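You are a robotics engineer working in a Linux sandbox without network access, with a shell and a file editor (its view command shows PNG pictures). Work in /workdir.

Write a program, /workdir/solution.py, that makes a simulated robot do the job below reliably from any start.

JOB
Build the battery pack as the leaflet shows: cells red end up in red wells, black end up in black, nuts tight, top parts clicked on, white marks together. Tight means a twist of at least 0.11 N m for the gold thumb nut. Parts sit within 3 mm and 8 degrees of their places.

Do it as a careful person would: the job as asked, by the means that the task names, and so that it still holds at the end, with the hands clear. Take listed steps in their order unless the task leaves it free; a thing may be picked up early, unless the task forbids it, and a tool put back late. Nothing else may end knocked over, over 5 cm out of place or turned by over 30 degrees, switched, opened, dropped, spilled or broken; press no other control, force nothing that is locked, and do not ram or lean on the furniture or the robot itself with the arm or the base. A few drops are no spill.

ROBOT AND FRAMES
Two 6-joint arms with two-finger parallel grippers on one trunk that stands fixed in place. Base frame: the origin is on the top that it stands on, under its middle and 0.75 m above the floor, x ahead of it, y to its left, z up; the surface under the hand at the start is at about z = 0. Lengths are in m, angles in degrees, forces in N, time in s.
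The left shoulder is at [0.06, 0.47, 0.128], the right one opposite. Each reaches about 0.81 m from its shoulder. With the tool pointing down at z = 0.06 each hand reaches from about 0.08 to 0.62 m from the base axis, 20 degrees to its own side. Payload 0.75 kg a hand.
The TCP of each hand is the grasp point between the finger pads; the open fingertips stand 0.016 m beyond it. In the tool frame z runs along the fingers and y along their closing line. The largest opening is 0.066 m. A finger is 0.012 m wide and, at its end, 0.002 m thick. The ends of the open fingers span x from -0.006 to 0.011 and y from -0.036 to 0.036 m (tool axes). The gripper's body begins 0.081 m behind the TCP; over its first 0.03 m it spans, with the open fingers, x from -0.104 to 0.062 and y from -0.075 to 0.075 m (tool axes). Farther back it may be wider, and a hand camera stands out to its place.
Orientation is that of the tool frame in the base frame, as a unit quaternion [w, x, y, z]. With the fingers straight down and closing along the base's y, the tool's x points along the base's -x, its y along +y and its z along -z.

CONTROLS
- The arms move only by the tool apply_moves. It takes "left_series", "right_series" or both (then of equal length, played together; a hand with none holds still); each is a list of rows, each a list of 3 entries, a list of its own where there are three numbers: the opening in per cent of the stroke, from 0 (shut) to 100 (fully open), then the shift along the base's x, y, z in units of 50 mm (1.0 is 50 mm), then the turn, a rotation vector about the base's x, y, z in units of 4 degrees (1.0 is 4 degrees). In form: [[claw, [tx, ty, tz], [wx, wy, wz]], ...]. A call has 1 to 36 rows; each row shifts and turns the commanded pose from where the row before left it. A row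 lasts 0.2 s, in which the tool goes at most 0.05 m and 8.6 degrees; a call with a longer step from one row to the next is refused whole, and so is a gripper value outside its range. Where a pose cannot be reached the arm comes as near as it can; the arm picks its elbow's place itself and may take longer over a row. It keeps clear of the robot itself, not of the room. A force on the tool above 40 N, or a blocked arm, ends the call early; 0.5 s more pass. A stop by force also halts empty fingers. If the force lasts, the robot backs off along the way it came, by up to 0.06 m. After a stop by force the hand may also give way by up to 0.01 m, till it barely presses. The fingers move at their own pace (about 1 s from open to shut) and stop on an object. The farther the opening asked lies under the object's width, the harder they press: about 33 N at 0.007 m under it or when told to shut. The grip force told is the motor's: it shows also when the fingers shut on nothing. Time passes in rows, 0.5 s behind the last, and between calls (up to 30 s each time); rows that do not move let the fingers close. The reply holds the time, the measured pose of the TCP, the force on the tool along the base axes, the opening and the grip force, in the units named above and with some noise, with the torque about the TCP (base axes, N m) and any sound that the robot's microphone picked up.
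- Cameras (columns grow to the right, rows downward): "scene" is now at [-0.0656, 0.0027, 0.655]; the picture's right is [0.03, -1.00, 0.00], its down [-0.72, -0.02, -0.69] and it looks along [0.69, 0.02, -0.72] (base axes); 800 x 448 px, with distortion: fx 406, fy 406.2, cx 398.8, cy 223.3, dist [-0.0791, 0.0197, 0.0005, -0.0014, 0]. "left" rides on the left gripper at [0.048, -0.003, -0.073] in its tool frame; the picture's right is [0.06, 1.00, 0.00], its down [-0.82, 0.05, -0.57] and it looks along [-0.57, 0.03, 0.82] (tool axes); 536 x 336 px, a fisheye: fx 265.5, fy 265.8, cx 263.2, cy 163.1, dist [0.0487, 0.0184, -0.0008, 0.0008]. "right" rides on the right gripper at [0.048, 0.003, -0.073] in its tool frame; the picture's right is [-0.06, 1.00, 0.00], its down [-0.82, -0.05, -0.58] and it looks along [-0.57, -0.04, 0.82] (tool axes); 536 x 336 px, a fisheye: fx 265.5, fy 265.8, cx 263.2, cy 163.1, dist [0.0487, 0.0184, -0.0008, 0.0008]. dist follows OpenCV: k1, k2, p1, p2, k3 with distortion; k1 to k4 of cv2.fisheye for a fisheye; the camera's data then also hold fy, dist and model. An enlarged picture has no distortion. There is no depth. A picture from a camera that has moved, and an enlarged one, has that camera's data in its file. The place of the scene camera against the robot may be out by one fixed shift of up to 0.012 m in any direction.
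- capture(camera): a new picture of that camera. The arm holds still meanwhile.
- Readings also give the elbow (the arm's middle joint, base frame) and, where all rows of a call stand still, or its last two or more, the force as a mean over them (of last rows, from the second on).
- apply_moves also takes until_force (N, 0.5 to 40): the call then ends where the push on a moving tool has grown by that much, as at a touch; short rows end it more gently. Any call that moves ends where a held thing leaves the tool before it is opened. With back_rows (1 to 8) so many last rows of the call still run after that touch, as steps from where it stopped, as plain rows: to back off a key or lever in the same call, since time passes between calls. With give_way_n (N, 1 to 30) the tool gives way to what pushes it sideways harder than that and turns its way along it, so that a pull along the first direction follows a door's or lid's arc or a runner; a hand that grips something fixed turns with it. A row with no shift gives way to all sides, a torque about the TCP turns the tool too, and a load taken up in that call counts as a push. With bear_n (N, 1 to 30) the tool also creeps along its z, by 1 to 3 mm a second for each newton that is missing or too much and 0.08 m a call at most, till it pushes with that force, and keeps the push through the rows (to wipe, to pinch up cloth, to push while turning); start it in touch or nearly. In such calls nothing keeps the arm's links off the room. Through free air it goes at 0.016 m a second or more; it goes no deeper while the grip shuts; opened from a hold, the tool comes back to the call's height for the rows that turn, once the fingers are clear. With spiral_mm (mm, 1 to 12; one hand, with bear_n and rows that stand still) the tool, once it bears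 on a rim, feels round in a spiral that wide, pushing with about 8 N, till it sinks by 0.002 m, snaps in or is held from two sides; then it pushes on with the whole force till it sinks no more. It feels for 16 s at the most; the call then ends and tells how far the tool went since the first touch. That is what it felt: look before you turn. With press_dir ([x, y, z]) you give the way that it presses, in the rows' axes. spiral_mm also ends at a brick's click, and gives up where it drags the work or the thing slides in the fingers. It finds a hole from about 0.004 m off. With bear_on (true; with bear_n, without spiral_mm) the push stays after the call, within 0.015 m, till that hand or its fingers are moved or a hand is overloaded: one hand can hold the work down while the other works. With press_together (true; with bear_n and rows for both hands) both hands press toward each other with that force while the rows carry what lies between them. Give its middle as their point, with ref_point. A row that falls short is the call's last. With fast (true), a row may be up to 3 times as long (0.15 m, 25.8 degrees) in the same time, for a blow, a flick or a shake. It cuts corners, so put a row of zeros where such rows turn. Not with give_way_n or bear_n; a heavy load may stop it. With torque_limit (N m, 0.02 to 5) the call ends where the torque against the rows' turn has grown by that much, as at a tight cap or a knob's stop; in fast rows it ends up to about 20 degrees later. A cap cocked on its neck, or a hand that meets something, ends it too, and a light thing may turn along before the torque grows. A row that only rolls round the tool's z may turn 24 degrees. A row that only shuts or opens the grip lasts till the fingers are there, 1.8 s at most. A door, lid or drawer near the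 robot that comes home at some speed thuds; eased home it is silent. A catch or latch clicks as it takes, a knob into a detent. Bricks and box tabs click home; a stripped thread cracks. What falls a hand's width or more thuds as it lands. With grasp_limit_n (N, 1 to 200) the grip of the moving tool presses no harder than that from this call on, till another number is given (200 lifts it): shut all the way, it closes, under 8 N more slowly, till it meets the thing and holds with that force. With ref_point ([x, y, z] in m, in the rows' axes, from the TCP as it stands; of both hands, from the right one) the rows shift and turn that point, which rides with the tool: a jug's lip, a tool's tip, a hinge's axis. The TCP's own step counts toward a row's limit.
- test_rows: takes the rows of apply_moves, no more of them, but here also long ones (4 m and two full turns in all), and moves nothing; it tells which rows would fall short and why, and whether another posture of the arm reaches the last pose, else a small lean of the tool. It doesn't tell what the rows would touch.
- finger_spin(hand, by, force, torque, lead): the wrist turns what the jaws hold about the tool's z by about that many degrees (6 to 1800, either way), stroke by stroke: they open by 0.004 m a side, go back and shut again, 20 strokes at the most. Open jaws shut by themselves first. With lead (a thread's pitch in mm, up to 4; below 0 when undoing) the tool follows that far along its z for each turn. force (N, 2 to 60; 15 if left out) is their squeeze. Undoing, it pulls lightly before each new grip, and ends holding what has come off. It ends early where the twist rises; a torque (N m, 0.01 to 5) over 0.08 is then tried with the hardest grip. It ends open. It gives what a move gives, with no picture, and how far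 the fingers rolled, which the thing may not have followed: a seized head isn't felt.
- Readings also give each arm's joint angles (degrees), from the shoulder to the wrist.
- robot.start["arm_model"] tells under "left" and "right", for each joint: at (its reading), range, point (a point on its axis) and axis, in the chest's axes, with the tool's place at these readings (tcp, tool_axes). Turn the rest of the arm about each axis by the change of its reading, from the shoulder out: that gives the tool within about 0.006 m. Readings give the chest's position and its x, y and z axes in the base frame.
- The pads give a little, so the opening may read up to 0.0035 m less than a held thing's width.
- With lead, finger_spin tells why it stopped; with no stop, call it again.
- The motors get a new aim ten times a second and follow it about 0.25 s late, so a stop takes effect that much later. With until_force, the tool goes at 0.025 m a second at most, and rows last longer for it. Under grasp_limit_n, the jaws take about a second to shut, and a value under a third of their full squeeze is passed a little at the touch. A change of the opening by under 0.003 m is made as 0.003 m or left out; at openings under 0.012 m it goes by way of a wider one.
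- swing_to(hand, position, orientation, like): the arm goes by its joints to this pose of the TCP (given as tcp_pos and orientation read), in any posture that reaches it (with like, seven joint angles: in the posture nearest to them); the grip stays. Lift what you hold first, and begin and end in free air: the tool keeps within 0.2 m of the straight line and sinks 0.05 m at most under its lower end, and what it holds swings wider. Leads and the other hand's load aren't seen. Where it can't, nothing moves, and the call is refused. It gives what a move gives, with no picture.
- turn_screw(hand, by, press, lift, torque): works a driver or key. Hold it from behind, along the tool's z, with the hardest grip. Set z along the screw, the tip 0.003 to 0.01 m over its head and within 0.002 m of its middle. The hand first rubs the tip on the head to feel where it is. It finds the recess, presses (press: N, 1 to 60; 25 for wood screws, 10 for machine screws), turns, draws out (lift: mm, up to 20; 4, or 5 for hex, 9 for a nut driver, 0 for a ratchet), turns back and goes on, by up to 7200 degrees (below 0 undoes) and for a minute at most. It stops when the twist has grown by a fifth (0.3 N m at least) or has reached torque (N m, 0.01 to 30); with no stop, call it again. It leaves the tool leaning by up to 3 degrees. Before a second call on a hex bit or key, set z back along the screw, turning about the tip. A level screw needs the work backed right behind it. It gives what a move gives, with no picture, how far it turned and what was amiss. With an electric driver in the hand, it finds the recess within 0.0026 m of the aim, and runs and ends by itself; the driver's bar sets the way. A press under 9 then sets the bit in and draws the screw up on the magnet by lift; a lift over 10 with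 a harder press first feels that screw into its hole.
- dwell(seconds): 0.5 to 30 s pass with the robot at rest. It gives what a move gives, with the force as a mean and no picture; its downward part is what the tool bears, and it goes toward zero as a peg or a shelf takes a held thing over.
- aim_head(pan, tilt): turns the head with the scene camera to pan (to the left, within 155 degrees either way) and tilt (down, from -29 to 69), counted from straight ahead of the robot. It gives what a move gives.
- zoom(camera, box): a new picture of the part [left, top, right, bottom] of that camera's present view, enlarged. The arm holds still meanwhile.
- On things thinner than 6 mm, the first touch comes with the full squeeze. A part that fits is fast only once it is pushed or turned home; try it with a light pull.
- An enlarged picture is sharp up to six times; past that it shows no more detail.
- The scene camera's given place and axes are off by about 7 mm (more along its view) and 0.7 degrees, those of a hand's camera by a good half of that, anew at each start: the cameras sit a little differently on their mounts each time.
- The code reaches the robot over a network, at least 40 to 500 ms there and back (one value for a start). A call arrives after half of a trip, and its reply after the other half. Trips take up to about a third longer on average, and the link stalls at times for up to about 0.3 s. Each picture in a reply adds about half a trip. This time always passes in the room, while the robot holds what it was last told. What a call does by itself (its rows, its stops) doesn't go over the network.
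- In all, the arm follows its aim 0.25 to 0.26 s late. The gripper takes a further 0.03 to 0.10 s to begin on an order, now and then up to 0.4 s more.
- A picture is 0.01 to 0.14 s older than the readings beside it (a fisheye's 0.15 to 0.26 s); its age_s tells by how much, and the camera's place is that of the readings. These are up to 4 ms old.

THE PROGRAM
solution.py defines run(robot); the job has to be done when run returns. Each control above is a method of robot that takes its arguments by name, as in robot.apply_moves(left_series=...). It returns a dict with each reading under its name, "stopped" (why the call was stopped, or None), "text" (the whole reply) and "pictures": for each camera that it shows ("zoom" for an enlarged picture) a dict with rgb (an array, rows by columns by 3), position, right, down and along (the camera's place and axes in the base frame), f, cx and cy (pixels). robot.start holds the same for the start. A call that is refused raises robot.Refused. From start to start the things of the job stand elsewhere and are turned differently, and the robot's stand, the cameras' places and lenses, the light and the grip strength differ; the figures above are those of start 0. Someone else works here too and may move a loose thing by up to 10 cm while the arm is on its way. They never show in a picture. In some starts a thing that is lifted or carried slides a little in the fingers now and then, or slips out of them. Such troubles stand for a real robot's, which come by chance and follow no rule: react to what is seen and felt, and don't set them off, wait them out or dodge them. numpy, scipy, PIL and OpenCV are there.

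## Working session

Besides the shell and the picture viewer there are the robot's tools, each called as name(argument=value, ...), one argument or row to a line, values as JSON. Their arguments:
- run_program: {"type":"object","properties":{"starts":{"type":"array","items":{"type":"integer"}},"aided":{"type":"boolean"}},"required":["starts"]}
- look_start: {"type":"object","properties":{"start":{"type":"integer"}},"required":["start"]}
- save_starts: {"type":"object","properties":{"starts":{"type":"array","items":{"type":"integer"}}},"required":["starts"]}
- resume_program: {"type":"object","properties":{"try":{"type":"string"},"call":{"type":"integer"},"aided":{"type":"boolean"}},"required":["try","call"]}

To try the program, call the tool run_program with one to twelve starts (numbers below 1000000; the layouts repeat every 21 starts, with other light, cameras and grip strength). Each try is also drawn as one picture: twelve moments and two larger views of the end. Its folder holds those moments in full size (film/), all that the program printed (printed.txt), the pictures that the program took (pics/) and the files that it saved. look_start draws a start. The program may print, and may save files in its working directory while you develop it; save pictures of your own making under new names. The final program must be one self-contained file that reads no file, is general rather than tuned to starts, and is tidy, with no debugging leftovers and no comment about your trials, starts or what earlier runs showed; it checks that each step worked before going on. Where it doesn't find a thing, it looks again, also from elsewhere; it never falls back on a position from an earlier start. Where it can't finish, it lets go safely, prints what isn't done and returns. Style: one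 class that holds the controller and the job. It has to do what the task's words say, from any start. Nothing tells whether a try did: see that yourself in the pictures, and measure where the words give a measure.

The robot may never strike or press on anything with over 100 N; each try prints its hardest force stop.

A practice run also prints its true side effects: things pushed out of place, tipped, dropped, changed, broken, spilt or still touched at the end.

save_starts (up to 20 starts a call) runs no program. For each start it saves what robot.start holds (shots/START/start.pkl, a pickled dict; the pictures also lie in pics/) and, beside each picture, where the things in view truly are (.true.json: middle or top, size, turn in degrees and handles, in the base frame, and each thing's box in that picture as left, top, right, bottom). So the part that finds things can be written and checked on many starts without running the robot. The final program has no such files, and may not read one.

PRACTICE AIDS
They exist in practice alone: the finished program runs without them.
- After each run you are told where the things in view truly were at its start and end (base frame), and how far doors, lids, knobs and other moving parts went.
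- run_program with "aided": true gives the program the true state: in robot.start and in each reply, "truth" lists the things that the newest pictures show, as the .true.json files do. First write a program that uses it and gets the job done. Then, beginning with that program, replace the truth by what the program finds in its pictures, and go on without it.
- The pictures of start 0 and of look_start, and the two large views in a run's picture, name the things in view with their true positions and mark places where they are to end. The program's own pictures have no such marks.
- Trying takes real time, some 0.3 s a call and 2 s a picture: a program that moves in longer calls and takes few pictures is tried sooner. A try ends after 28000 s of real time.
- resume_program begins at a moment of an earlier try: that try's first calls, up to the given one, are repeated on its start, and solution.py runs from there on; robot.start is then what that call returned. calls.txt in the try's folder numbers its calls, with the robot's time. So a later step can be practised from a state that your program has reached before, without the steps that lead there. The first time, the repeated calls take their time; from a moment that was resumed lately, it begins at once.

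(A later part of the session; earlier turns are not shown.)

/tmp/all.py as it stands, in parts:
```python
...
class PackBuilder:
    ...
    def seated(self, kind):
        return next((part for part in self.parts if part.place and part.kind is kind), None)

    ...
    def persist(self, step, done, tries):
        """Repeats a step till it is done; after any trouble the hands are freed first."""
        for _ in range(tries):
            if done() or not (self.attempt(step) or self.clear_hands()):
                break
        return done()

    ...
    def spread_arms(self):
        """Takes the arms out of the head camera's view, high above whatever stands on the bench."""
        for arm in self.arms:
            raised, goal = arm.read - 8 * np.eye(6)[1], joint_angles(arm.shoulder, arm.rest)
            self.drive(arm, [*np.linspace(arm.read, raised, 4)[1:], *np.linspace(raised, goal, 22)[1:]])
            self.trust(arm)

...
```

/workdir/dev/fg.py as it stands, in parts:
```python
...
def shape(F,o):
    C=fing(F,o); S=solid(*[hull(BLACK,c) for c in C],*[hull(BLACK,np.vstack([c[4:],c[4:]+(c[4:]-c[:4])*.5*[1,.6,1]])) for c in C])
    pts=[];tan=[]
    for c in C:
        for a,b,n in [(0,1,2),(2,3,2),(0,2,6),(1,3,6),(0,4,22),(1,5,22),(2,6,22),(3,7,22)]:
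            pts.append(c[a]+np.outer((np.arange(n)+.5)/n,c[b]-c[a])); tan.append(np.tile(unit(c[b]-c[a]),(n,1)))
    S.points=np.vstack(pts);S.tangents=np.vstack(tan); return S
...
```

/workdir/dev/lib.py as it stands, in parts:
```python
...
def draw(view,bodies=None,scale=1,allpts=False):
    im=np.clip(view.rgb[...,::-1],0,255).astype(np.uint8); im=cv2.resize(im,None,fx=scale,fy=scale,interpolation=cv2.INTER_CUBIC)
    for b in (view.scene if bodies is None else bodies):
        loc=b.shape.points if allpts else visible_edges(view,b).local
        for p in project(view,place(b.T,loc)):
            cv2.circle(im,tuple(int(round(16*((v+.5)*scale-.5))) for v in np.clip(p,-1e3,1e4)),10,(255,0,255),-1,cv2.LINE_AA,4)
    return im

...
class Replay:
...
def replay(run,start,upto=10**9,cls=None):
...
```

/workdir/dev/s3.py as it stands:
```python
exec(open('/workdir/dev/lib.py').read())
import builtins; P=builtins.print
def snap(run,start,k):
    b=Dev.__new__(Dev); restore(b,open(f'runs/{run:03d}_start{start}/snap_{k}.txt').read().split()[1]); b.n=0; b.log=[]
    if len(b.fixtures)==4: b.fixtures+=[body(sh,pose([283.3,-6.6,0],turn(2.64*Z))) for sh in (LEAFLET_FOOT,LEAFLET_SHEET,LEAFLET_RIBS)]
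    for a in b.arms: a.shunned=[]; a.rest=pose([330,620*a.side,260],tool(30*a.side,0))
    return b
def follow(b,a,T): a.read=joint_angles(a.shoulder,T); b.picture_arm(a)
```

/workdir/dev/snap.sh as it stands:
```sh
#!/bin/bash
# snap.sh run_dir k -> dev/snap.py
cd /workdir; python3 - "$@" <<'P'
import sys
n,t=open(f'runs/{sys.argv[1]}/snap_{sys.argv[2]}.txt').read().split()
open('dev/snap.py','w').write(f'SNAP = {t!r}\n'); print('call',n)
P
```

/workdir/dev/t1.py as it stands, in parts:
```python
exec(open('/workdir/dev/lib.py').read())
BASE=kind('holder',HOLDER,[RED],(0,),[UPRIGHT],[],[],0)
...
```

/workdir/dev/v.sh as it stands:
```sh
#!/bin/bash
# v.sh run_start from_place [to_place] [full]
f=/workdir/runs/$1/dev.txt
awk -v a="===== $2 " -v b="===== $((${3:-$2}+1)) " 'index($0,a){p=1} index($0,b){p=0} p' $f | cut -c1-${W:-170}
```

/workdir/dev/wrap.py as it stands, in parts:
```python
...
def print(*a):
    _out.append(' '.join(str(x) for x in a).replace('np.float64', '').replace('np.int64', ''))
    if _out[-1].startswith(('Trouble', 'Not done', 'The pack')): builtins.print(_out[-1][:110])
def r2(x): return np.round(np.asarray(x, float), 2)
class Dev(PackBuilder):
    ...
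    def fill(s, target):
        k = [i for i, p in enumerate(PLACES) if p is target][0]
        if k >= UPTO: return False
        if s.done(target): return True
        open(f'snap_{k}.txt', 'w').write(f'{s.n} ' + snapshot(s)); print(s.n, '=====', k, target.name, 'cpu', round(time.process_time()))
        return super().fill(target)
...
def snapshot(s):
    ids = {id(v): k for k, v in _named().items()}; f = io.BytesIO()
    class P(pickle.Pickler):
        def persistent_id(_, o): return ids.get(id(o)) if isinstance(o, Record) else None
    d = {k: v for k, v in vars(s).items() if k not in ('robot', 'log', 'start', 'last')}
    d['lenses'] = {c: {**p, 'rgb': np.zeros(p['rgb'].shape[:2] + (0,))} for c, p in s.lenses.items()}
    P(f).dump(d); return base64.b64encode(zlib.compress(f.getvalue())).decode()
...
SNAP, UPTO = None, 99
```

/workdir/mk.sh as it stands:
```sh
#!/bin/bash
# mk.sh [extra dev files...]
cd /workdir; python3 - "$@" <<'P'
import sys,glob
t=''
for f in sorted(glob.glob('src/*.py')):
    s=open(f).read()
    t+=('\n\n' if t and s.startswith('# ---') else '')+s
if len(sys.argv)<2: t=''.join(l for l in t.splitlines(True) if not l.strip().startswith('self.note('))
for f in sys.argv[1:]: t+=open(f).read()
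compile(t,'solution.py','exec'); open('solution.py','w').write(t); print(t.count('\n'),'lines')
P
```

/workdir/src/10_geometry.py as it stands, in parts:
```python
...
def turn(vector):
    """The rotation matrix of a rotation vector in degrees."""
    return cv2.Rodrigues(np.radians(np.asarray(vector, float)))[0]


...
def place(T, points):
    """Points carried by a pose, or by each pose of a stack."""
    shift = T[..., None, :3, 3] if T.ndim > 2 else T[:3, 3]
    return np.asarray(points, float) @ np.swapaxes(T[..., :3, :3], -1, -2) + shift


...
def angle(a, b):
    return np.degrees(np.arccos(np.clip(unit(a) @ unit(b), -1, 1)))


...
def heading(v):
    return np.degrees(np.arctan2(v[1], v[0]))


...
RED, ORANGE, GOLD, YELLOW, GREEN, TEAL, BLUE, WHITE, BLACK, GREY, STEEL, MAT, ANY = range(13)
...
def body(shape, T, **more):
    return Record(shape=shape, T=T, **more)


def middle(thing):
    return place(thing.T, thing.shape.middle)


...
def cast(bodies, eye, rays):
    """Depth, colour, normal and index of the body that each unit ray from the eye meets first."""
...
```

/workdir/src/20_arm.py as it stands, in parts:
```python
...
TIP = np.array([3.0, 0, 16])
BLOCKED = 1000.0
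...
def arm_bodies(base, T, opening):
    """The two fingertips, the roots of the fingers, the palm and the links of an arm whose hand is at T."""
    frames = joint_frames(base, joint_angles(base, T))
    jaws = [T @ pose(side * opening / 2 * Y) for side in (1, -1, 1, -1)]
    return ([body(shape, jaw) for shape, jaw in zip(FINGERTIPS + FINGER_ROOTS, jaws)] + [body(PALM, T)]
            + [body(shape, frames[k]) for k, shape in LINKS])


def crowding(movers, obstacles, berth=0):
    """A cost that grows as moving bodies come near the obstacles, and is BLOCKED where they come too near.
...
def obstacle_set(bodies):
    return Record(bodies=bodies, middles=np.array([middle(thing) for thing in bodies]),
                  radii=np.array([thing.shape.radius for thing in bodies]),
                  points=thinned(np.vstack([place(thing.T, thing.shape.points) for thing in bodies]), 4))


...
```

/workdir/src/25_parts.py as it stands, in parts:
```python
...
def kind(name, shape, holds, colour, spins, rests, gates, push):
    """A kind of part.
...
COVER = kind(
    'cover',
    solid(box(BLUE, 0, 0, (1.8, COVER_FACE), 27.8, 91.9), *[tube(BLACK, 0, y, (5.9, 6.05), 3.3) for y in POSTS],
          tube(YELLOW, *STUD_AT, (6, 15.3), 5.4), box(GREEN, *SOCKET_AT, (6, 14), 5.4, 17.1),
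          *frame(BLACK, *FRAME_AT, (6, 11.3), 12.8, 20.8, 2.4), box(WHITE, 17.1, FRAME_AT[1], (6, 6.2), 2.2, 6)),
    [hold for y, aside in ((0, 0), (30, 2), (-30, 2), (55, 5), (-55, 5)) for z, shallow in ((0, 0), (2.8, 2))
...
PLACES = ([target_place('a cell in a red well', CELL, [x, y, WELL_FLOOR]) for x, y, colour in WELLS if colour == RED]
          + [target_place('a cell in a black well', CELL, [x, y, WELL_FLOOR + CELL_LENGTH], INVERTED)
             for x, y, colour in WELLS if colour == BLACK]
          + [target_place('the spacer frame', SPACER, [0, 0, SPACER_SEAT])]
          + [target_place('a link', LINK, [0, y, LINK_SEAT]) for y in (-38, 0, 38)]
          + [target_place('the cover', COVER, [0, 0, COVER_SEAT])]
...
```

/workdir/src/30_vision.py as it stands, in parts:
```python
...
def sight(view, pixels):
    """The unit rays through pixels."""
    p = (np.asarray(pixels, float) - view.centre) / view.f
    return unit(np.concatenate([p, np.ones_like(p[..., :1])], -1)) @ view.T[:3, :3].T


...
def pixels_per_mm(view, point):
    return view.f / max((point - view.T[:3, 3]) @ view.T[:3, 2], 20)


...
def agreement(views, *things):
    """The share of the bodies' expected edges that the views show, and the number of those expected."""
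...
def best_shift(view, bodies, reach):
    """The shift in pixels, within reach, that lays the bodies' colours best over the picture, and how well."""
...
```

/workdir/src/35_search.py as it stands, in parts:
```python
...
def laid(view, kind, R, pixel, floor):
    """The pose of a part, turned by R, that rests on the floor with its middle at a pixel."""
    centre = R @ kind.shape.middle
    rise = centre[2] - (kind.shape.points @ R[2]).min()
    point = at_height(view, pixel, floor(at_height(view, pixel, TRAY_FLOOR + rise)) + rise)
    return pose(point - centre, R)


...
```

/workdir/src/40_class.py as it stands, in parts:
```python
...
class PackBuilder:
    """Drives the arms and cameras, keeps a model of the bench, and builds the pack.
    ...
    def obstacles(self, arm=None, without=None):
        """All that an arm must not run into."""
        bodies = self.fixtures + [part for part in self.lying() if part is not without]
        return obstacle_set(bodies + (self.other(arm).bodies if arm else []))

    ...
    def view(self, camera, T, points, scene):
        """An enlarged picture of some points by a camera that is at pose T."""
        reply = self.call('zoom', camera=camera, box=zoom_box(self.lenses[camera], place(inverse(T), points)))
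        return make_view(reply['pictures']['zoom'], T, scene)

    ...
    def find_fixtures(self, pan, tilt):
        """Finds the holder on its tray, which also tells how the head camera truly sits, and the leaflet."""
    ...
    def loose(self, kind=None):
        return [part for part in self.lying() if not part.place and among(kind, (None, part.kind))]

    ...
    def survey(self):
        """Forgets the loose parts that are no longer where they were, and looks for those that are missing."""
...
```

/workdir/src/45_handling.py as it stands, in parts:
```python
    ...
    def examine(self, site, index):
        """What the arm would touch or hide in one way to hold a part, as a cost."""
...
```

View /workdir/v/a.png

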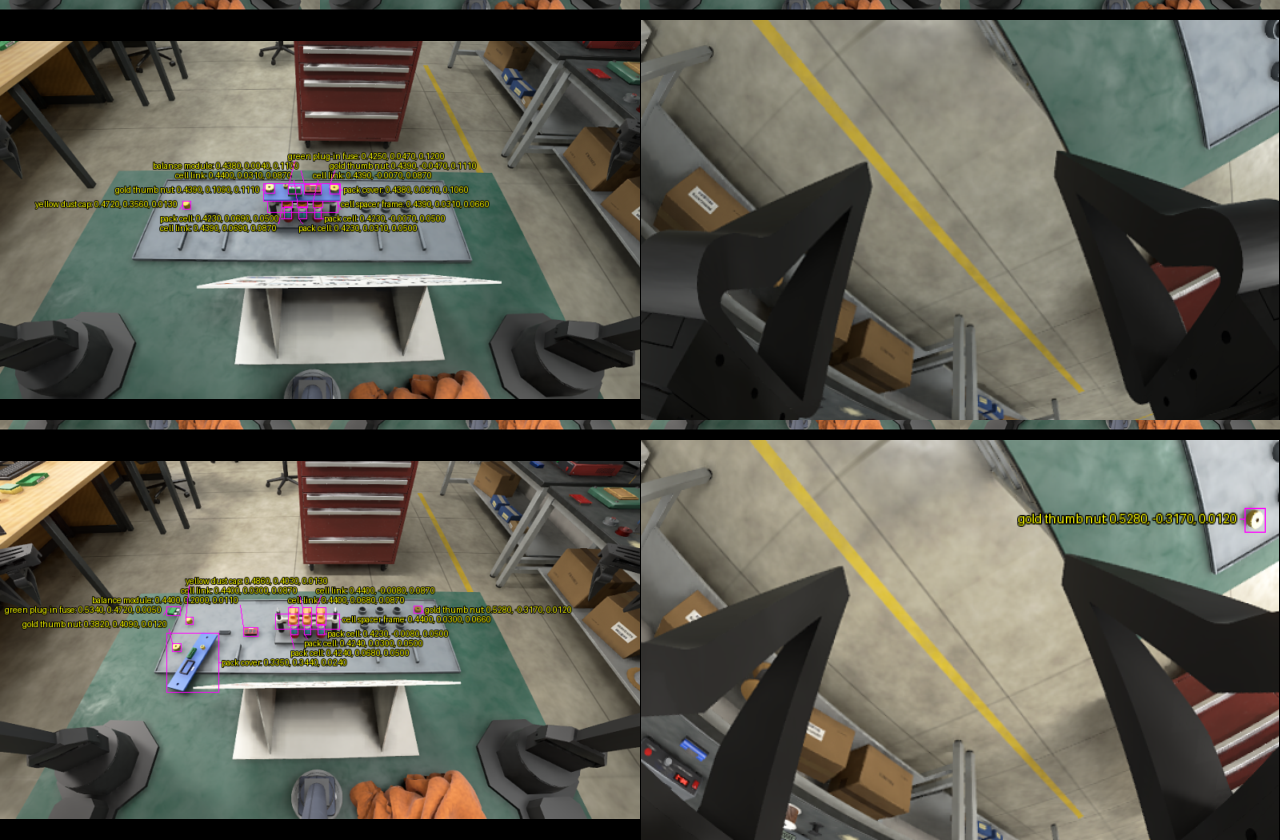

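```bash
cd /workdir; export OMP_NUM_THREADS=1 OPENBLAS_NUM_THREADS=1; W=400 dev/v.sh 031_start122 10 | head -5; cat > /tmp/t2.py <<'E'
exec(open('/workdir/dev/s3.py').read())
b=snap(31,122,10)
c=[p for p in b.parts if p.kind is COVER][0]
P(c.T, middle(c), c.score); P('leaflet',b.fixtures[4].T, 'tray',b.tray.T)
for p in b.loose(): P(p.kind.name,middle(p))
for a in b.arms: follow(b,a,a.rest)
a=b.arms[0]
site=b.site(a,c,COVER.grasps,[c.T],14)
import collections
why=collections.Counter()
for index in zip(*np.nonzero(site.cost<BLOCKED)):
    T=site.hands[index]; h=site.holds[index[2]]
    e=b.examine(site,index)
    bodies=arm_bodies(a.base,T,66)
    if e>=BLOCKED:
        hit=[(k,j) for k,m in enumerate(bodies) for j,o in enumerate(site.obstacles.bodies) if crowding([m],obstacle_set([o]))>=BLOCKED]
        own=crowding(bodies[:5], obstacle_set([c]))>=BLOCKED
        why[(round(place(h.T,TIP)[1]),round(place(h.T,TIP)[2]/3),tuple(hit[:3]),own)]+=1
    else: P('ok',place(h.T,TIP),angle(-T[:3,2],Z),e)
for k,v in sorted(why.items()): P(k,v)
E
python3 /tmp/t2.py 2>&1 | head -120
```

```text
597 ===== 10 the cover cpu 100
600  tiles H [  0.76 249.  ] cel*:0.67/10 cel*:0.75/10 cel*:0.58/10 cel*:0.00/0 spa*:0.50/274 lin*:0.79/68 lin*:0.63/52 mod:0.80/181 cel*:0.00/0 cel*:0.33/1 nut:0.71/33 cov:0.91/180 lin*:0.69/69 fus:0.00/6 nut:0.69/34 cap:0.91/32
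Trouble: no way was found to bring a part to its place.
605  tiles H [  0.77 250.  ] cel*:0.64/9 cel*:0.50/10 cel*:0.50/10 cel*:0.00/0 spa*:0.55/296 lin*:0.75/67 lin*:0.78/79 mod:0.86/181 cel*:0.00/0 cel*:0.33/1 nut:0.71/33 cov:0.92/180 lin*:0.69/69 fus:0.70/52 nut:0.69/34 cap:0.91/32
Trouble: no way was found to bring a part to its place.
[[ -0.29  -0.96   0.   340.58]
 [ -0.95   0.28  -0.16 350.79]
 [  0.15  -0.05  -0.99  22.66]
 [  0.     0.     0.     1.  ]] [340.59 349.42  14.22] 0.935672514619883
leaflet [[  1.    -0.02  -0.   185.57]
 [  0.02   1.    -0.   -10.23]
 [  0.     0.     1.     0.  ]
 [  0.     0.     0.     1.  ]] tray [[  1.    -0.    -0.   445.64]
 [  0.     1.     0.    37.69]
 [  0.    -0.     1.     5.  ]
 [  0.     0.     0.     1.  ]]
module [445.91 207.81  11.11]
nut [ 533.65 -309.6    12.04]
cover [340.59 349.42  14.22]
fuse [540.11 480.46   4.14]
nut [387.27 416.47  12.07]
cap [491.17 410.46  12.74]
```

```bash
cd /workdir; cat > dev/survey_only.py <<'E'
def _build(s):
    s.spread_arms(); s.find_fixtures(0, 52); s.survey()
    open('snap_0.txt', 'w').write(f'{s.n} ' + snapshot(s))
    for p in s.parts: print(p.kind.name, r2(middle(p)), r2(p.T[:3, 2]), round(heading(p.T[:3, 1])), round(p.score, 2))
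Dev.build = _build
E
./mk.sh dev/wrap.py dev/survey_only.py
```

```text
2197 lines
```

run_program(
  starts=[122],
)

```text
start 122: the program ran to its end; ended at 32 s after 29 calls; force stops 0; side effects: none; picture: runs/032_start122/film.png
truly, at the start (base frame, m): pack cell middle [0.508, -0.098, 0.038], turned 168.0 degrees; pack cell middle [0.525, -0.195, 0.038], turned 90.0 degrees; pack cell middle [0.525, -0.25, 0.038], turned 90.0 degrees; pack cell middle [0.349, 0.072, 0.038], turned -167.0 degrees; pack cell middle [0.465, -0.195, 0.038], turned 90.0 degrees; pack cell middle [0.435, -0.317, 0.038], turned 146.0 degrees; cell spacer frame middle [0.365, -0.22, 0.022], turned 90.0 degrees; cell link middle [0.58, 0.175, 0.015], turned 84.0 degrees; cell link middle [0.58, 0.263, 0.015], turned -94.0 degrees; cell link middle [0.545, 0.4, 0.016], turned -100.0 degrees; pack cover middle [0.335, 0.343, 0.024], turned -17.0 degrees; gold thumb nut middle [0.528, -0.317, 0.012], turned 138.0 degrees; gold thumb nut middle [0.382, 0.409, 0.012], turned -148.0 degrees; balance module middle [0.44, 0.2, 0.011], turned 90.0 degrees; green plug-in fuse middle [0.534, 0.472, 0.005], turned -11.0 degrees; yellow dust cap middle [0.486, 0.403, 0.013], turned -154.0 degrees
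truly, at the end (base frame, m): pack cell middle [0.508, -0.098, 0.038], turned 168.0 degrees; pack cell middle [0.525, -0.195, 0.038], turned 90.0 degrees; pack cell middle [0.525, -0.25, 0.038], turned 90.0 degrees; pack cell middle [0.349, 0.072, 0.038], turned -167.0 degrees; pack cell middle [0.465, -0.195, 0.038], turned 90.0 degrees; pack cell middle [0.435, -0.317, 0.038], turned 146.0 degrees; cell spacer frame middle [0.365, -0.22, 0.022], turned 90.0 degrees; cell link middle [0.58, 0.175, 0.015], turned 84.0 degrees; cell link middle [0.58, 0.263, 0.015], turned -94.0 degrees; cell link middle [0.545, 0.4, 0.016], turned -100.0 degrees; pack cover middle [0.335, 0.343, 0.024], turned -17.0 degrees; gold thumb nut middle [0.528, -0.317, 0.012], turned 138.0 degrees; gold thumb nut middle [0.382, 0.409, 0.012], turned -148.0 degrees; balance module middle [0.44, 0.2, 0.011], turned 90.0 degrees; green plug-in fuse middle [0.534, 0.472, 0.005], turned -11.0 degrees; yellow dust cap middle [0.486, 0.403, 0.013], turned -154.0 degrees
```

```bash
cd /workdir; export OMP_NUM_THREADS=1 OPENBLAS_NUM_THREADS=1; cat runs/032_start122/dev.txt | tail -20; cat > /tmp/t3.py <<'E'
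exec(open('/workdir/dev/lib.py').read())
import builtins,os; P=builtins.print
_rec=recognise; ims=[]
def recognise(view, blob, kinds, floor):
    if COVER in kinds:
        for R in COVER.rests:
            k=Record(**{**vars(COVER),'rests':[R]})
            scene=view.scene
            # all guesses
            p=_rec(view,blob,[k],floor); P(R[2,2],round(p.score,2),round(p.worth,1),middle(p),p.T[:3,2],round(heading(p.T[:3,1])))
            view.scene=scene+[p]; ims.append(draw(view,[p])); view.scene=scene
        gs=[]
        for yaw in range(0,360,15):
            part = body(COVER.shape, laid(view, COVER, turn(yaw * Z), blob.pixel, floor), kind=COVER); view.scene=scene+[part]
            gs.append((yaw,round(best_shift(view,[part],0.8*COVER.shape.radius*pixels_per_mm(view,blob.point))[1],2)))
        view.scene=scene; P(gs)
    return _rec(view,blob,kinds,floor)
os.chdir('/tmp'); b=replay(32,122)
cv2.imwrite('/workdir/v/a.png',np.hstack(ims))
E
python3 /tmp/t3.py
```

```text
cell [ 529.89 -187.1    37.35] [ 0.05 -0.01  1.  ] 90 0.89
cell [ 469.71 -187.03   37.37] [ 0.05 -0.02  1.  ] 90 0.89
cell [514.19 -90.49  37.77] [-0.01  0.    1.  ] 90 0.88
cell [354.71  79.65  37.87] [-0.01 -0.    1.  ] 90 0.85
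spacer frame [ 372.78 -213.43   19.34] [0. 0. 1.] 90 0.64
link [585.4  270.54  15.31] [ 0.09 -0.03  1.  ] 85 0.72
link [591.34 183.76  10.5 ] [ 0.09 -0.04  1.  ] 83 0.74
module [446.24 207.73  11.15] [0.01 0.   1.  ] 90 0.75
cell [ 440.51 -309.3    38.08] [-0.03  0.02  1.  ] 90 0.8
cell [ 530.55 -242.25   37.35] [ 0.03 -0.01  1.  ] 90 0.89
nut [ 534.14 -309.74   12.04] [0.01 0.01 1.  ] 90 0.85
cover [340.57 349.04  14.75] [ 0.   -0.16 -0.99] -16 0.9
link [551.49 407.91  15.27] [-0.02 -0.03  1.  ] 80 0.93
fuse [540.47 480.37   4.19] [0.19 0.98 0.02] 169 0.83
nut [387.62 416.42  12.06] [0. 0. 1.] 90 0.74
cap [491.58 410.49  12.73] [-0.01 -0.    1.  ] 90 0.93
calls 29 cpu 8
1.0 0.53 4.5 [342.18 351.96  21.5 ] [-0.    0.16  0.99] -17
-1.0 0.9 7.8 [340.57 349.04  14.75] [ 0.   -0.16 -0.99] -16
[(0, 0.11), (15, 0.11), (30, 0.11), (45, 0.14), (60, 0.19), (75, 0.37), (90, 0.2), (105, 0.14), (120, 0.15), (135, 0.14), (150, 0.12), (165, 0.13), (180, 0.12), (195, 0.13), (210, 0.15), (225, 0.16), (240, 0.22), (255, 0.47), (270, 0.22), (285, 0.14), (300, 0.13), (315, 0.12), (330, 0.1), (345, 0.12)]
```

View /workdir/v/a.png

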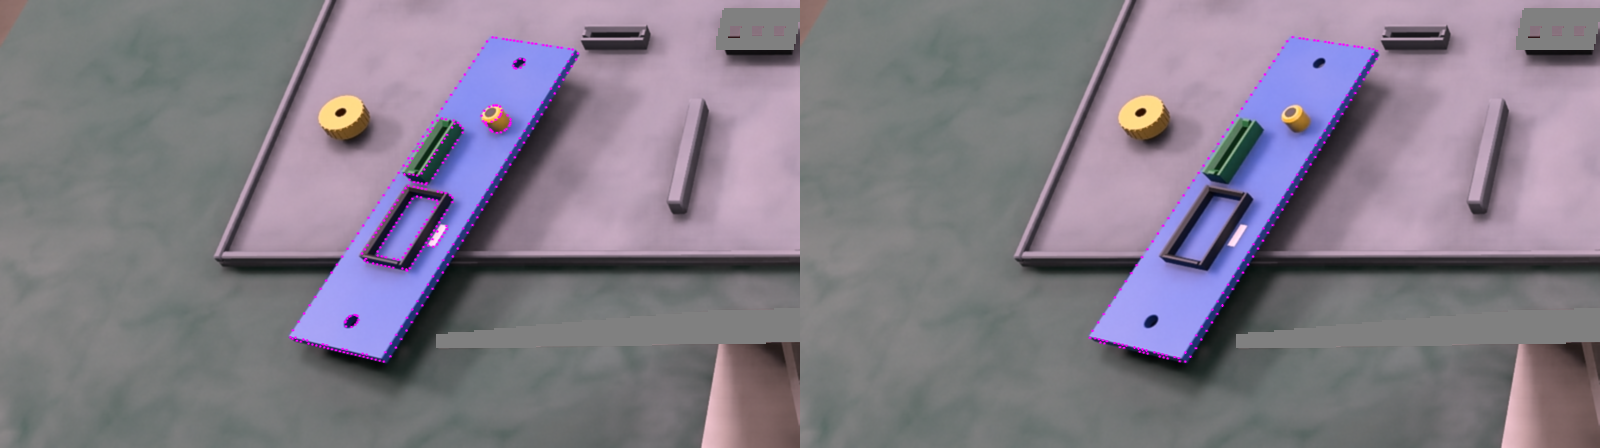

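```bash
cd /workdir; export OMP_NUM_THREADS=1 OPENBLAS_NUM_THREADS=1; ls -d runs/*/pics; cat > /tmp/t4.py <<'E'
exec(open('/workdir/dev/lib.py').read())
import builtins,os; P=builtins.print
_mv=make_view
def make_view(picture,T,scene):
    v=_mv(picture,T,scene); raw=picture['rgb']
    gain=v.rgb.mean((0,1))/raw.mean((0,1))
    g=np.stack(np.meshgrid(np.arange(4,v.size[0],12),np.arange(4,v.size[1],12)),-1).reshape(-1,2)
    _,c,n,w=cast(scene,T[:3,3],sight(v,g)); out=''
    for name,m in (('tray',(c==GREY)&(n[:,2]>.9)),('mat',c==MAT)):
        if m.sum()>20: col=np.median(raw[g[m,1],g[m,0]],0); out+=f' {name} {m.mean():.2f} {col} {col/col[1]}'
    P(gain,out); return v
os.chdir('/tmp'); b=replay(32,122)
E
python3 /tmp/t4.py
```

```text
runs/002_start1/pics
runs/032_start122/pics
[0.84 0.83 0.81] 
[0.8  0.8  0.78]  tray 0.71 [159. 160. 163.] [0.99 1.   1.02] mat 0.14 [102. 127. 113.] [0.8  1.   0.89]
[0.82 0.82 0.8 ]  tray 0.59 [158. 159. 163.] [0.99 1.   1.03] mat 0.24 [100. 123. 109.] [0.81 1.   0.89]
[0.91 0.91 0.89]  tray 0.31 [140. 141. 144.] [0.99 1.   1.02] mat 0.50 [ 74. 102.  88.] [0.73 1.   0.86]
[0.94 0.89 0.92]  tray 0.32 [168. 168. 174.] [1.   1.   1.04] mat 0.49 [115. 132. 118.] [0.87 1.   0.89]
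[1.   0.94 1.01]  tray 0.17 [152. 153. 157.] [0.99 1.   1.03] mat 0.75 [ 86. 102.  87.] [0.84 1.   0.85]
[0.82 0.82 0.8 ]  tray 0.58 [158. 160. 163.] [0.99 1.   1.02] mat 0.16 [100. 122. 109.] [0.82 1.   0.89]
[0.91 0.9  0.88]  tray 0.31 [140.5 142.  145. ] [0.99 1.   1.02] mat 0.46 [ 74. 103.  89.] [0.72 1.   0.86]
[0.93 0.89 0.91]  tray 0.32 [169. 169. 175.] [1.   1.   1.04] mat 0.47 [114. 132. 118.] [0.86 1.   0.89]
[0.9  0.89 0.87]  tray 0.54 [141. 142. 146.] [0.99 1.   1.03] mat 0.12 [ 87. 113.  99.] [0.77 1.   0.88]
[0.9  0.89 0.87]  tray 0.75 [142. 144. 147.] [0.99 1.   1.02] mat 0.14 [ 88. 113.  99.] [0.78 1.   0.88]
[0.88 0.87 0.85]  tray 0.54 [144.5 146.  149. ] [0.99 1.   1.02] mat 0.13 [ 96. 122. 108.] [0.79 1.   0.89]
[0.8  0.79 0.78]  tray 0.69 [163. 164. 167.] [0.99 1.   1.02] mat 0.13 [101. 118. 108.] [0.86 1.   0.92]
[0.93 0.92 0.9 ]  tray 0.70 [138. 140. 143.] [0.99 1.   1.02] mat 0.15 [70. 98. 85.] [0.71 1.   0.87]
[0.75 0.75 0.73]  tray 0.45 [170. 171. 174.] [0.99 1.   1.02] mat 0.13 [107. 130. 116.] [0.82 1.   0.89]
[0.76 0.75 0.74]  tray 0.41 [169.5 171.  174. ] [0.99 1.   1.02] mat 0.13 [104. 128. 114.] [0.81 1.   0.89]
[0.76 0.75 0.74]  tray 0.90 [167. 169. 174.] [0.99 1.   1.03]
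[0.93 0.91 0.9 ]  tray 0.49 [138. 140. 143.] [0.99 1.   1.02] mat 0.36 [ 70. 101.  87.] [0.69 1.   0.86]
[0.91 0.9  0.88]  tray 0.43 [141. 143. 147.] [0.99 1.   1.03] mat 0.19 [ 77. 106.  92.] [0.73 1.   0.87]
[0.92 0.91 0.88]  tray 0.39 [139. 142. 145.] [0.98 1.   1.02] mat 0.30 [ 74. 104.  89.] [0.71 1.   0.86]
[1.08 0.93 1.02]  tray 0.37 [164. 165. 174.] [0.99 1.   1.05] mat 0.55 [109. 132. 118.] [0.83 1.   0.89]
[0.75 0.75 0.74]  tray 0.34 [172. 173. 176.] [0.99 1.   1.02] mat 0.33 [110. 134. 120.] [0.82 1.   0.9 ]
[0.77 0.77 0.76]  tray 0.25 [172. 173. 176.] [0.99 1.   1.02] mat 0.48 [112. 135. 120.] [0.83 1.   0.89]
[0.86 0.86 0.85]  tray 0.44 [169. 170. 173.] [0.99 1.   1.02] mat 0.42 [112. 135. 121.] [0.83 1.   0.9 ]
[0.76 0.76 0.74]  tray 0.43 [170.5 172.  175. ] [0.99 1.   1.02] mat 0.39 [111. 135. 121.] [0.82 1.   0.9 ]
```

```bash
cd /workdir; dev/snap.sh 031_start123 14; cat > dev/few.py <<'E'
Dev.persist = lambda s, step, done, tries: PackBuilder.persist(s, step, done, 3)
UPTO = 15
E
./mk.sh dev/wrap.py dev/snap.py dev/few.py
```

```text
call 1247
2195 lines
```

resume_program(
  try="031_start123",
  call=1247,
)

```text
start 123: the program ran to its end; ended at 2230 s after 148 calls; force stops 3, the hardest at 41 N; side effects: none; picture: runs/033_start123/film.png
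truly, at the start (base frame, m): pack cell middle [0.525, -0.14, 0.038], turned 90.0 degrees; pack cell middle [0.525, -0.195, 0.038], turned 90.0 degrees; pack cell middle [0.551, -0.291, 0.038], turned -38.0 degrees; pack cell middle [0.425, -0.148, 0.038], turned -128.0 degrees; pack cell middle [0.42, -0.224, 0.038], turned 8.0 degrees; pack cell middle [0.446, -0.314, 0.038], turned -89.0 degrees; cell spacer frame middle [0.365, -0.22, 0.022], turned 90.0 degrees; cell link middle [0.546, 0.059, 0.016], turned -23.0 degrees; cell link middle [0.345, 0.174, 0.016], turned 44.0 degrees; cell link middle [0.558, 0.449, 0.015], turned -171.0 degrees; pack cover middle [0.412, 0.433, 0.016], turned -167.0 degrees; gold thumb nut middle [0.552, -0.335, 0.012], turned -68.0 degrees; gold thumb nut middle [0.333, 0.292, 0.012], turned 84.0 degrees; balance module middle [0.425, 0.193, 0.011], turned -124.0 degrees; green plug-in fuse middle [0.414, 0.278, 0.01], turned -161.0 degrees; yellow dust cap middle [0.472, 0.356, 0.013], turned 4.0 degrees
truly, at the end (base frame, m): pack cell middle [0.425, 0.067, 0.05], turned 122.0 degrees; pack cell middle [0.425, -0.009, 0.05], turned 90.0 degrees; pack cell middle [0.425, 0.029, 0.05], turned 86.0 degrees; pack cell middle [0.458, 0.029, 0.05], turned -142.0 degrees; pack cell middle [0.458, 0.067, 0.05], turned 173.0 degrees; pack cell middle [0.458, -0.009, 0.05], turned 134.0 degrees; cell spacer frame middle [0.442, 0.029, 0.066], turned 90.0 degrees; cell link middle [0.442, 0.067, 0.087], turned -90.0 degrees; cell link middle [0.441, -0.009, 0.087], turned 90.0 degrees; cell link middle [0.442, 0.029, 0.087], turned 90.0 degrees; pack cover middle [0.441, 0.029, 0.106], turned 90.0 degrees; gold thumb nut middle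 [0.442, -0.049, 0.111], turned -39.0 degrees; gold thumb nut middle [0.442, 0.107, 0.111], turned 33.0 degrees; balance module middle [0.441, 0.002, 0.11], turned 90.0 degrees; green plug-in fuse middle [0.428, 0.045, 0.119], turned 89.0 degrees; yellow dust cap middle [0.472, 0.356, 0.013], turned 4.0 degrees
Not done: the dust cap.
```

```bash
cd /workdir; grep -v tiles runs/033_start123/dev.txt | cut -c1-170 | sed -n 8,90p
```

```text
1281   look l [ 0.29  0.35 -0.47  0.05  0.07 -0.  ] fuse 0.71 [0.18, 0.43, -0.69, -0.26, 0.01, 0.24] H [0. 0.] [0. 0. 0.]
1285   look l [ 0.03 -0.02 -0.04 -0.04  0.06  0.04] fuse 0.69 [0.01, 0.06, 0.03, -0.14, -0.09, -0.19] H [0. 0.] [0. 0. 0.]
1297   look l [ 0.91  0.42  0.33  0.14  0.38 -0.08] fuse 0.68 [-0.27, 0.04, 0.81, -3.15, -3.45, -0.84] H [  0.68 147.  ] [-0.17 -0.09 -0.03]
1303   look l [-0.22  0.35 -0.27  0.1  -0.19 -0.03] fuse 0.69 [0.03, -0.0, -0.01, -0.43, -0.02, -0.18] H [  0.59 274.  ] [ 0.02  0.06 -0.1 ]
1303     looked [-0.45  0.17 16.82] [ 0.07 -0.37  0.23] F [5.6, -12.9, -2.7] open 28.9
1307     feel [-0.81 -0.93  9.75] [-0.87  0.47 -1.33] F [5.2, -12.8, -1.2] open 28.9
1308     feel [1.15 0.1  8.72] [-1.39  0.51 -1.11] F [5.5, -11.8, -1.2] open 28.9
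1309     feel [0.97 0.22 8.17] [-1.05  0.64 -1.45] F [5.6, -12.2, -3.5] open 28.9
1310     feel [0.95 0.32 8.16] [-1.11  0.74 -1.35] F [6.9, -12.3, -1.8] open 28.9
1311     feel [-0.2   0.49  8.32] [-1.31  1.15 -1.21] F [5.1, -10.2, -3.0] open 28.9
1312     feel [0.89 0.24 8.02] [-1.45  1.01 -1.43] F [7.5, -14.2, -1.1] open 28.9
1313     feel [0.96 0.09 8.01] [-1.49  1.01 -1.58] F [4.5, -10.4, -1.2] open 28.9
1314     feel [0.96 0.06 8.04] [-1.55  0.62 -1.75] F [3.8, -10.0, -2.0] open 28.9
1315     feel [0.71 0.3  7.44] [-1.28  0.41 -1.99] F [5.3, -9.6, -2.8] open 28.9
1318   look l [ 0.13 -0.06  0.14  0.12 -0.02 -0.02] fuse 0.64 [0.26, -0.0, -0.13, -0.58, 0.19, -0.2] H [  0.61 272.  ] [-0.17  0.16 -0.04]
1318     looked [0.73 0.22 7.62] [-0.92  0.75 -1.39] F [4.6, -8.8, -3.0] open 28.9
1320     bear [ 0.57  0.37  0.64 -0.14 -0.04 -0.09] [-3.36, 7.79, 11.11]
1321     bear [ 0.54 -0.73  0.89 -0.49  0.08 -0.17] [6.34, -11.55, 7.06]
1322     bear [ 1.33  1.2   0.77  0.2  -0.07 -0.33] [-1.89, 8.61, 10.62]
1323     bear [-0.78  1.4   1.1  -0.43  0.33  0.06] [3.2, -9.09, 8.43]
1324     bear [ 0.14  0.36  0.94  0.18  0.08 -0.42] [-2.44, 4.03, 20.24]
1325     bear [-0.03 -1.02  0.82 -0.03  0.35 -0.28] [5.85, -9.32, 15.86]
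1326     bear [ 0.18  1.08  0.52  0.36  0.08 -0.63] [-5.37, 12.43, 20.26]
1327     bear [-1.67  0.69  0.73 -0.4   0.57  0.22] [-1.47, -3.44, 18.99]
1328     bear [-0.85 -0.06  0.89 -0.32  0.37 -0.72] [-2.77, 4.61, 28.3]
1329     bear [-1.05 -0.05  0.29 -0.1   0.46 -0.86] [-3.72, 2.3, 39.2]
1330 STOPPED stopped in row 3 (left hand): the force on the tool passed its limit at 40 N (the readings are from after the stop); the commanded pose is now the measured o
1330     bear [0. 0. 0. 0. 0. 0.] [-3.39, 3.18, 39.8]
1331     pushed [-0.74 -0.93  4.08] [-0.27 -0.68 -0.25] F [-8.7, 12.2, 7.4] open 28.5
1334   look l [-0.04  0.05 -0.07  0.05  0.01  0.04] fuse 0.52 [-0.95, 0.35, -0.71, -0.48, 0.13, -0.36] H [  0.62 265.  ] [ 0.5  -0.37 -0.07]
1334     looked [-1.5   0.08  5.01] [-0.24 -0.52  0.47] F [-8.4, 11.8, 8.5] open 28.5
1341   look l [-0.21  0.2  -0.2  -0.06 -0.18 -0.05] fuse 0.55 [-0.42, -0.07, -0.13, 0.08, -0.53, -0.93] H [  0.54 290.  ] [-0.12 -0.14 -0.04]
1341     looked [-0.35 -0.22 18.84] [-1.05 -0.26 -0.01] F [2.6, -6.6, -5.2] open 28.5
1345     feel [ 0.42 -0.44  8.14] [-0.38  1.55 -1.01] F [-2.6, 3.8, 2.5] open 28.5
1346     feel [-0.52 -0.15  6.97] [-0.16  2.04 -0.89] F [-4.6, 10.0, 2.6] open 28.5
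1349   look l [ 0.02  0.02  0.05  0.11  0.07 -0.02] fuse 0.44 [0.35, 0.1, 0.08, -0.42, 0.27, 0.55] H [  0.59 268.  ] [ 0.55 -0.36  0.03]
1349     looked [-1.15  0.32  6.78] [ 0.73  2.44 -0.76] F [-4.9, 9.6, 1.9] open 28.5
1351     bear [-1.67  0.12 -0.07  0.18 -0.42  0.04] [-2.96, -0.59, 15.26]
1352     bear [-1.57 -1.07  1.   -0.01 -0.25 -0.07] [2.56, -8.71, 10.05]
1353     bear [-0.72  0.92  0.65  0.36 -0.53 -0.16] [-7.12, 11.8, 13.63]
1354     bear [-2.27  1.26  1.73 -1.01  0.08  0.85] [-1.84, -5.68, 11.2]
1355     bear [-1.39  0.2   1.55 -0.55 -0.21  0.15] [-7.89, 8.64, 23.75]
1356     bear [-1.22 -0.88  1.74 -0.86  0.06 -0.19] [1.98, -8.52, 19.11]
1357     bear [-0.33  1.02  1.11  0.23 -0.27 -0.37] [-7.13, 13.37, 21.64]
1358     bear [-1.92  1.13  1.21 -0.88  0.18  0.4 ] [-2.05, -4.29, 19.92]
1359     bear [-1.13  0.17  1.03 -0.48 -0.11 -0.21] [-4.03, 4.77, 30.74]
1360 STOPPED stopped in row 5 (left hand): the force on the tool passed its limit at 40 N (the readings are from after the stop); the commanded pose is now the measured o
1360     bear [0. 0. 0. 0. 0. 0.] None
1361 STOPPED stopped in row 4 (left hand): the force on the tool passed its limit at 41 N (the readings are from after the stop); the commanded pose is now the measured o
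1361     bear [0. 0. 0. 0. 0. 0.] [-7.85, 4.45, 37.04]
1362     pushed [ 0.06 -0.7   4.49] [-0.62 -0.6  -0.26] F [-8.0, 10.3, 9.7] open 28.5
1365   look l [ 0.1   0.12  0.24  0.06 -0.05  0.01] fuse 0.47 [-0.22, 0.27, -0.22, -0.52, 0.34, 0.17] H [  0.6 265. ] [ 1.   -0.48 -0.14]
1365     looked [-1.14  0.22  4.74] [-0.09 -0.54  0.25] F [-7.9, 10.2, 9.7] open 28.5
1372   look l [-0.26  0.05 -0.29 -0.12 -0.03  0.02] fuse 0.52 [-0.67, -0.15, -0.39, 1.14, -0.16, -0.09] H [  0.57 288.  ] [-0.12 -0.18 -0.08]
1372     looked [ 0.35  0.35 16.7 ] [-0.88  0.36 -0.91] F [-3.8, 6.9, 0.6] open 28.5
1376     feel [ 0.9  -0.32 10.24] [-0.6   1.02 -0.23] F [-1.5, 2.4, 3.1] open 28.5
1377     feel [ 0.16 -0.23  8.15] [-0.48  1.42 -0.18] F [-1.8, 3.2, 2.4] open 28.5
1378     feel [ 0.15 -0.24  7.64] [-0.48  1.43 -0.18] F [-2.2, 2.4, 3.3] open 28.5
1381   look l [ 0.02  0.07  0.24  0.1   0.04 -0.02] fuse 0.49 [0.7, 0.02, 0.23, -0.64, 0.03, 0.02] H [  0.6 260. ] [-0.01 -0.07  0.05]
1381     looked [-0.02  0.04  7.13] [0.11 1.6  0.28] F [-2.0, 2.6, 3.7] open 28.5
1383     bear [-1.21 -0.68 -0.31  0.32 -0.28 -0.09] [-3.16, 4.19, 15.51]
1384     bear [-1.13 -1.57  0.99 -0.33  0.02 -0.09] [3.88, -10.36, 9.67]
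1385     bear [ 0.09  0.43 -1.25  0.34 -0.02 -0.  ] [-4.54, 9.51, 12.15]
1386     bear [-1.56  0.6   0.25 -0.96  0.3   0.64] [1.11, -8.61, 10.19]
1387 SOUND ['heard: snap']
1387     bear [-0.58 -0.37 -1.02  0.03  0.02 -0.28] [-2.29, 1.15, 23.44]
1388     pushed [-0.44 -0.57 -0.2 ] [ 0.01 -0.12 -0.28] F [-1.2, 4.0, 12.6] open 28.5
1393   look l [-0.36  0.31  0.05  0.04  0.03 -0.08] fuse 0.34 [0.16, -0.75, -0.62, -0.05, -0.07, 0.11] H [  0.57 281.  ] [ 0.31 -0.52  0.13]
1393   miss [ 0.32 -0.77  0.12] holder [ 0.93 -0.97  0.13]
Not done: the dust cap.
calls 1395 cpu 22
```

```bash
cd /workdir; export OMP_NUM_THREADS=1 OPENBLAS_NUM_THREADS=1; ls runs/033_start123/pics | wc -l; cat > /tmp/t5.py <<'E'
exec(open('/workdir/dev/lib.py').read())
import builtins,os; P=builtins.print
ims=[]
_mv=make_view
def make_view(picture,T,scene):
    v=_mv(picture,T,scene); raw=picture['rgb']; v.raw=raw
    gain=v.rgb.mean((0,1))/raw.mean((0,1))
    g=np.stack(np.meshgrid(np.arange(4,v.size[0],12),np.arange(4,v.size[1],12)),-1).reshape(-1,2)
    _,c,n,w=cast(scene,T[:3,3],sight(v,g)); out=''
    for name,m in (('tray',(c==GREY)&(n[:,2]>.9)),):
        if m.sum()>20: col=np.median(raw[g[m,1],g[m,0]],0); out+=f' {name} {m.mean():.2f} {col} {col/col[1]}'
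    P(v.size,gain,gain[1]/gain,out); return v
class D(Dev):
    def confirm(s,arm,part,locked):
        _l=s.look
        def look(*a,**k):
            vs=_l(*a,**k); P('score',part.score,[agreement([v],part) for v in vs])
            for v in vs: ims.append(cv2.resize(draw(v,[part,s.seated(COVER)],1.5),None,fx=1,fy=1))
            return vs
        s.look=look; super().confirm(arm,part,locked)
n,t=open('runs/031_start123/snap_14.txt').read().split()
R=Replay(33,123); R.start={**R.start,'t':100}; SNAP=t; UPTO=99; b=D(R); print=_logprint; os.chdir('/tmp')
try: b.fill(PLACES[14])
except End: pass
h=max(i.shape[0] for i in ims)
cv2.imwrite('/workdir/v/a.png',np.hstack([cv2.copyMakeBorder(i,0,h-i.shape[0],0,0,0) for i in ims]))
E
python3 /tmp/t5.py
```

```text
78
[800 448] [0.94 0.89 0.85] [0.94 1.   1.04]  tray 0.52 [137. 145. 152.] [0.94 1.   1.05]
[800 448] [1.02 1.02 1.05] [0.99 1.   0.97]  tray 0.31 [129. 138. 144.] [0.93 1.   1.04]
[800 448] [0.93 0.88 0.85] [0.95 1.   1.03]  tray 0.31 [142. 150. 157.] [0.95 1.   1.05]
[800 448] [0.9  0.85 0.82] [0.95 1.   1.05]  tray 0.71 [143. 151. 159.] [0.95 1.   1.05]
[536 536] [1.13 1.06 1.  ] [0.93 1.   1.06]  tray 0.70 [112. 120. 126.] [0.93 1.   1.05]
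[800 448] [0.91 0.86 0.82] [0.94 1.   1.05]  tray 0.70 [143. 151. 158.] [0.95 1.   1.05]
[536 536] [1.24 1.16 1.1 ] [0.94 1.   1.05]  tray 0.68 [100. 106. 112.] [0.94 1.   1.06]
[800 448] [1.06 1.01 0.96] [0.95 1.   1.05]  tray 0.36 [124. 131. 137.] [0.95 1.   1.05]
[536 536] [1.52 1.42 1.35] [0.93 1.   1.06]  tray 0.48 [83. 89. 94.] [0.93 1.   1.06]
[800 448] [1.03 0.98 0.93] [0.95 1.   1.05]  tray 0.34 [129. 136. 143.] [0.95 1.   1.05]
[536 536] [1.52 1.42 1.35] [0.93 1.   1.06]  tray 0.53 [83. 89. 94.] [0.93 1.   1.06]
[800 448] [0.92 0.88 0.84] [0.95 1.   1.04]  tray 0.52 [140. 148. 155.] [0.95 1.   1.05]
[800 448] [1.02 1.02 1.04] [1.   1.   0.98]  tray 0.31 [131. 139. 146.] [0.94 1.   1.05]
[800 448] [0.93 0.89 0.88] [0.96 1.   1.01]  tray 0.29 [145. 153. 161.] [0.95 1.   1.05]
[800 448] [1.21 1.13 1.08] [0.94 1.   1.04]  tray 0.33 [107.5 113.  119. ] [0.95 1.   1.05]
[536 536] [1.51 1.39 1.32] [0.92 1.   1.05]  tray 0.46 [85. 91. 96.] [0.93 1.   1.05]
[800 448] [1.23 1.14 1.1 ] [0.93 1.   1.04]  tray 0.32 [105. 111. 116.] [0.95 1.   1.05]
[536 536] [1.6  1.49 1.41] [0.93 1.   1.06]  tray 0.47 [79. 85. 90.] [0.93 1.   1.06]
[800 448] [0.98 1.01 1.11] [1.02 1.   0.91]  tray 0.08 [141.  149.5 156. ] [0.94 1.   1.04]
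[536 536] [0.98 1.   1.08] [1.01 1.   0.92] 
[800 448] [0.98 0.99 1.08] [1.01 1.   0.91]  tray 0.11 [138. 146. 153.] [0.95 1.   1.05]
[536 536] [1.02 1.01 1.07] [0.98 1.   0.94] 
[800 448] [0.99 1.01 1.1 ] [1.02 1.   0.91]  tray 0.14 [138. 145. 152.] [0.95 1.   1.05]
[536 536] [1.07 1.04 1.09] [0.98 1.   0.95] 
[800 448] [1.   1.01 1.09] [1.01 1.   0.92]  tray 0.14 [140. 148. 155.] [0.95 1.   1.05]
[536 536] [1.05 1.05 1.08] [1.   1.   0.98] 
[800 448] [0.98 0.99 1.08] [1.01 1.   0.92]  tray 0.11 [136. 146. 153.] [0.93 1.   1.05]
[536 536] [1.02 1.02 1.08] [1.   1.   0.95] 
[800 448] [0.98 1.   1.08] [1.02 1.   0.92]  tray 0.14 [135.  143.5 150. ] [0.94 1.   1.05]
[536 536] [1.13 1.12 1.19] [0.99 1.   0.95] 
[800 448] [1.   1.01 1.1 ] [1.01 1.   0.91]  tray 0.15 [136. 145. 154.] [0.94 1.   1.06]
[536 536] [1.02 1.02 1.06] [0.99 1.   0.96] 
[800 448] [0.98 0.99 1.09] [1.01 1.   0.91]  tray 0.11 [138. 146. 153.] [0.95 1.   1.05]
[536 536] [1.04 1.04 1.09] [1.   1.   0.95] 
[800 448] [0.98 1.   1.09] [1.02 1.   0.91]  tray 0.13 [138. 146. 153.] [0.95 1.   1.05]
[536 536] [1.14 1.13 1.17] [0.99 1.   0.96] 
[800 448] [0.98 0.99 1.08] [1.02 1.   0.92]  tray 0.10 [133. 141. 146.] [0.94 1.   1.04]
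[536 536] [0.93 0.95 1.03] [1.01 1.   0.92] 
score 0.3442622950819672 [(0.0, 0), (np.float64(0.3442622950819672), 59)]
```

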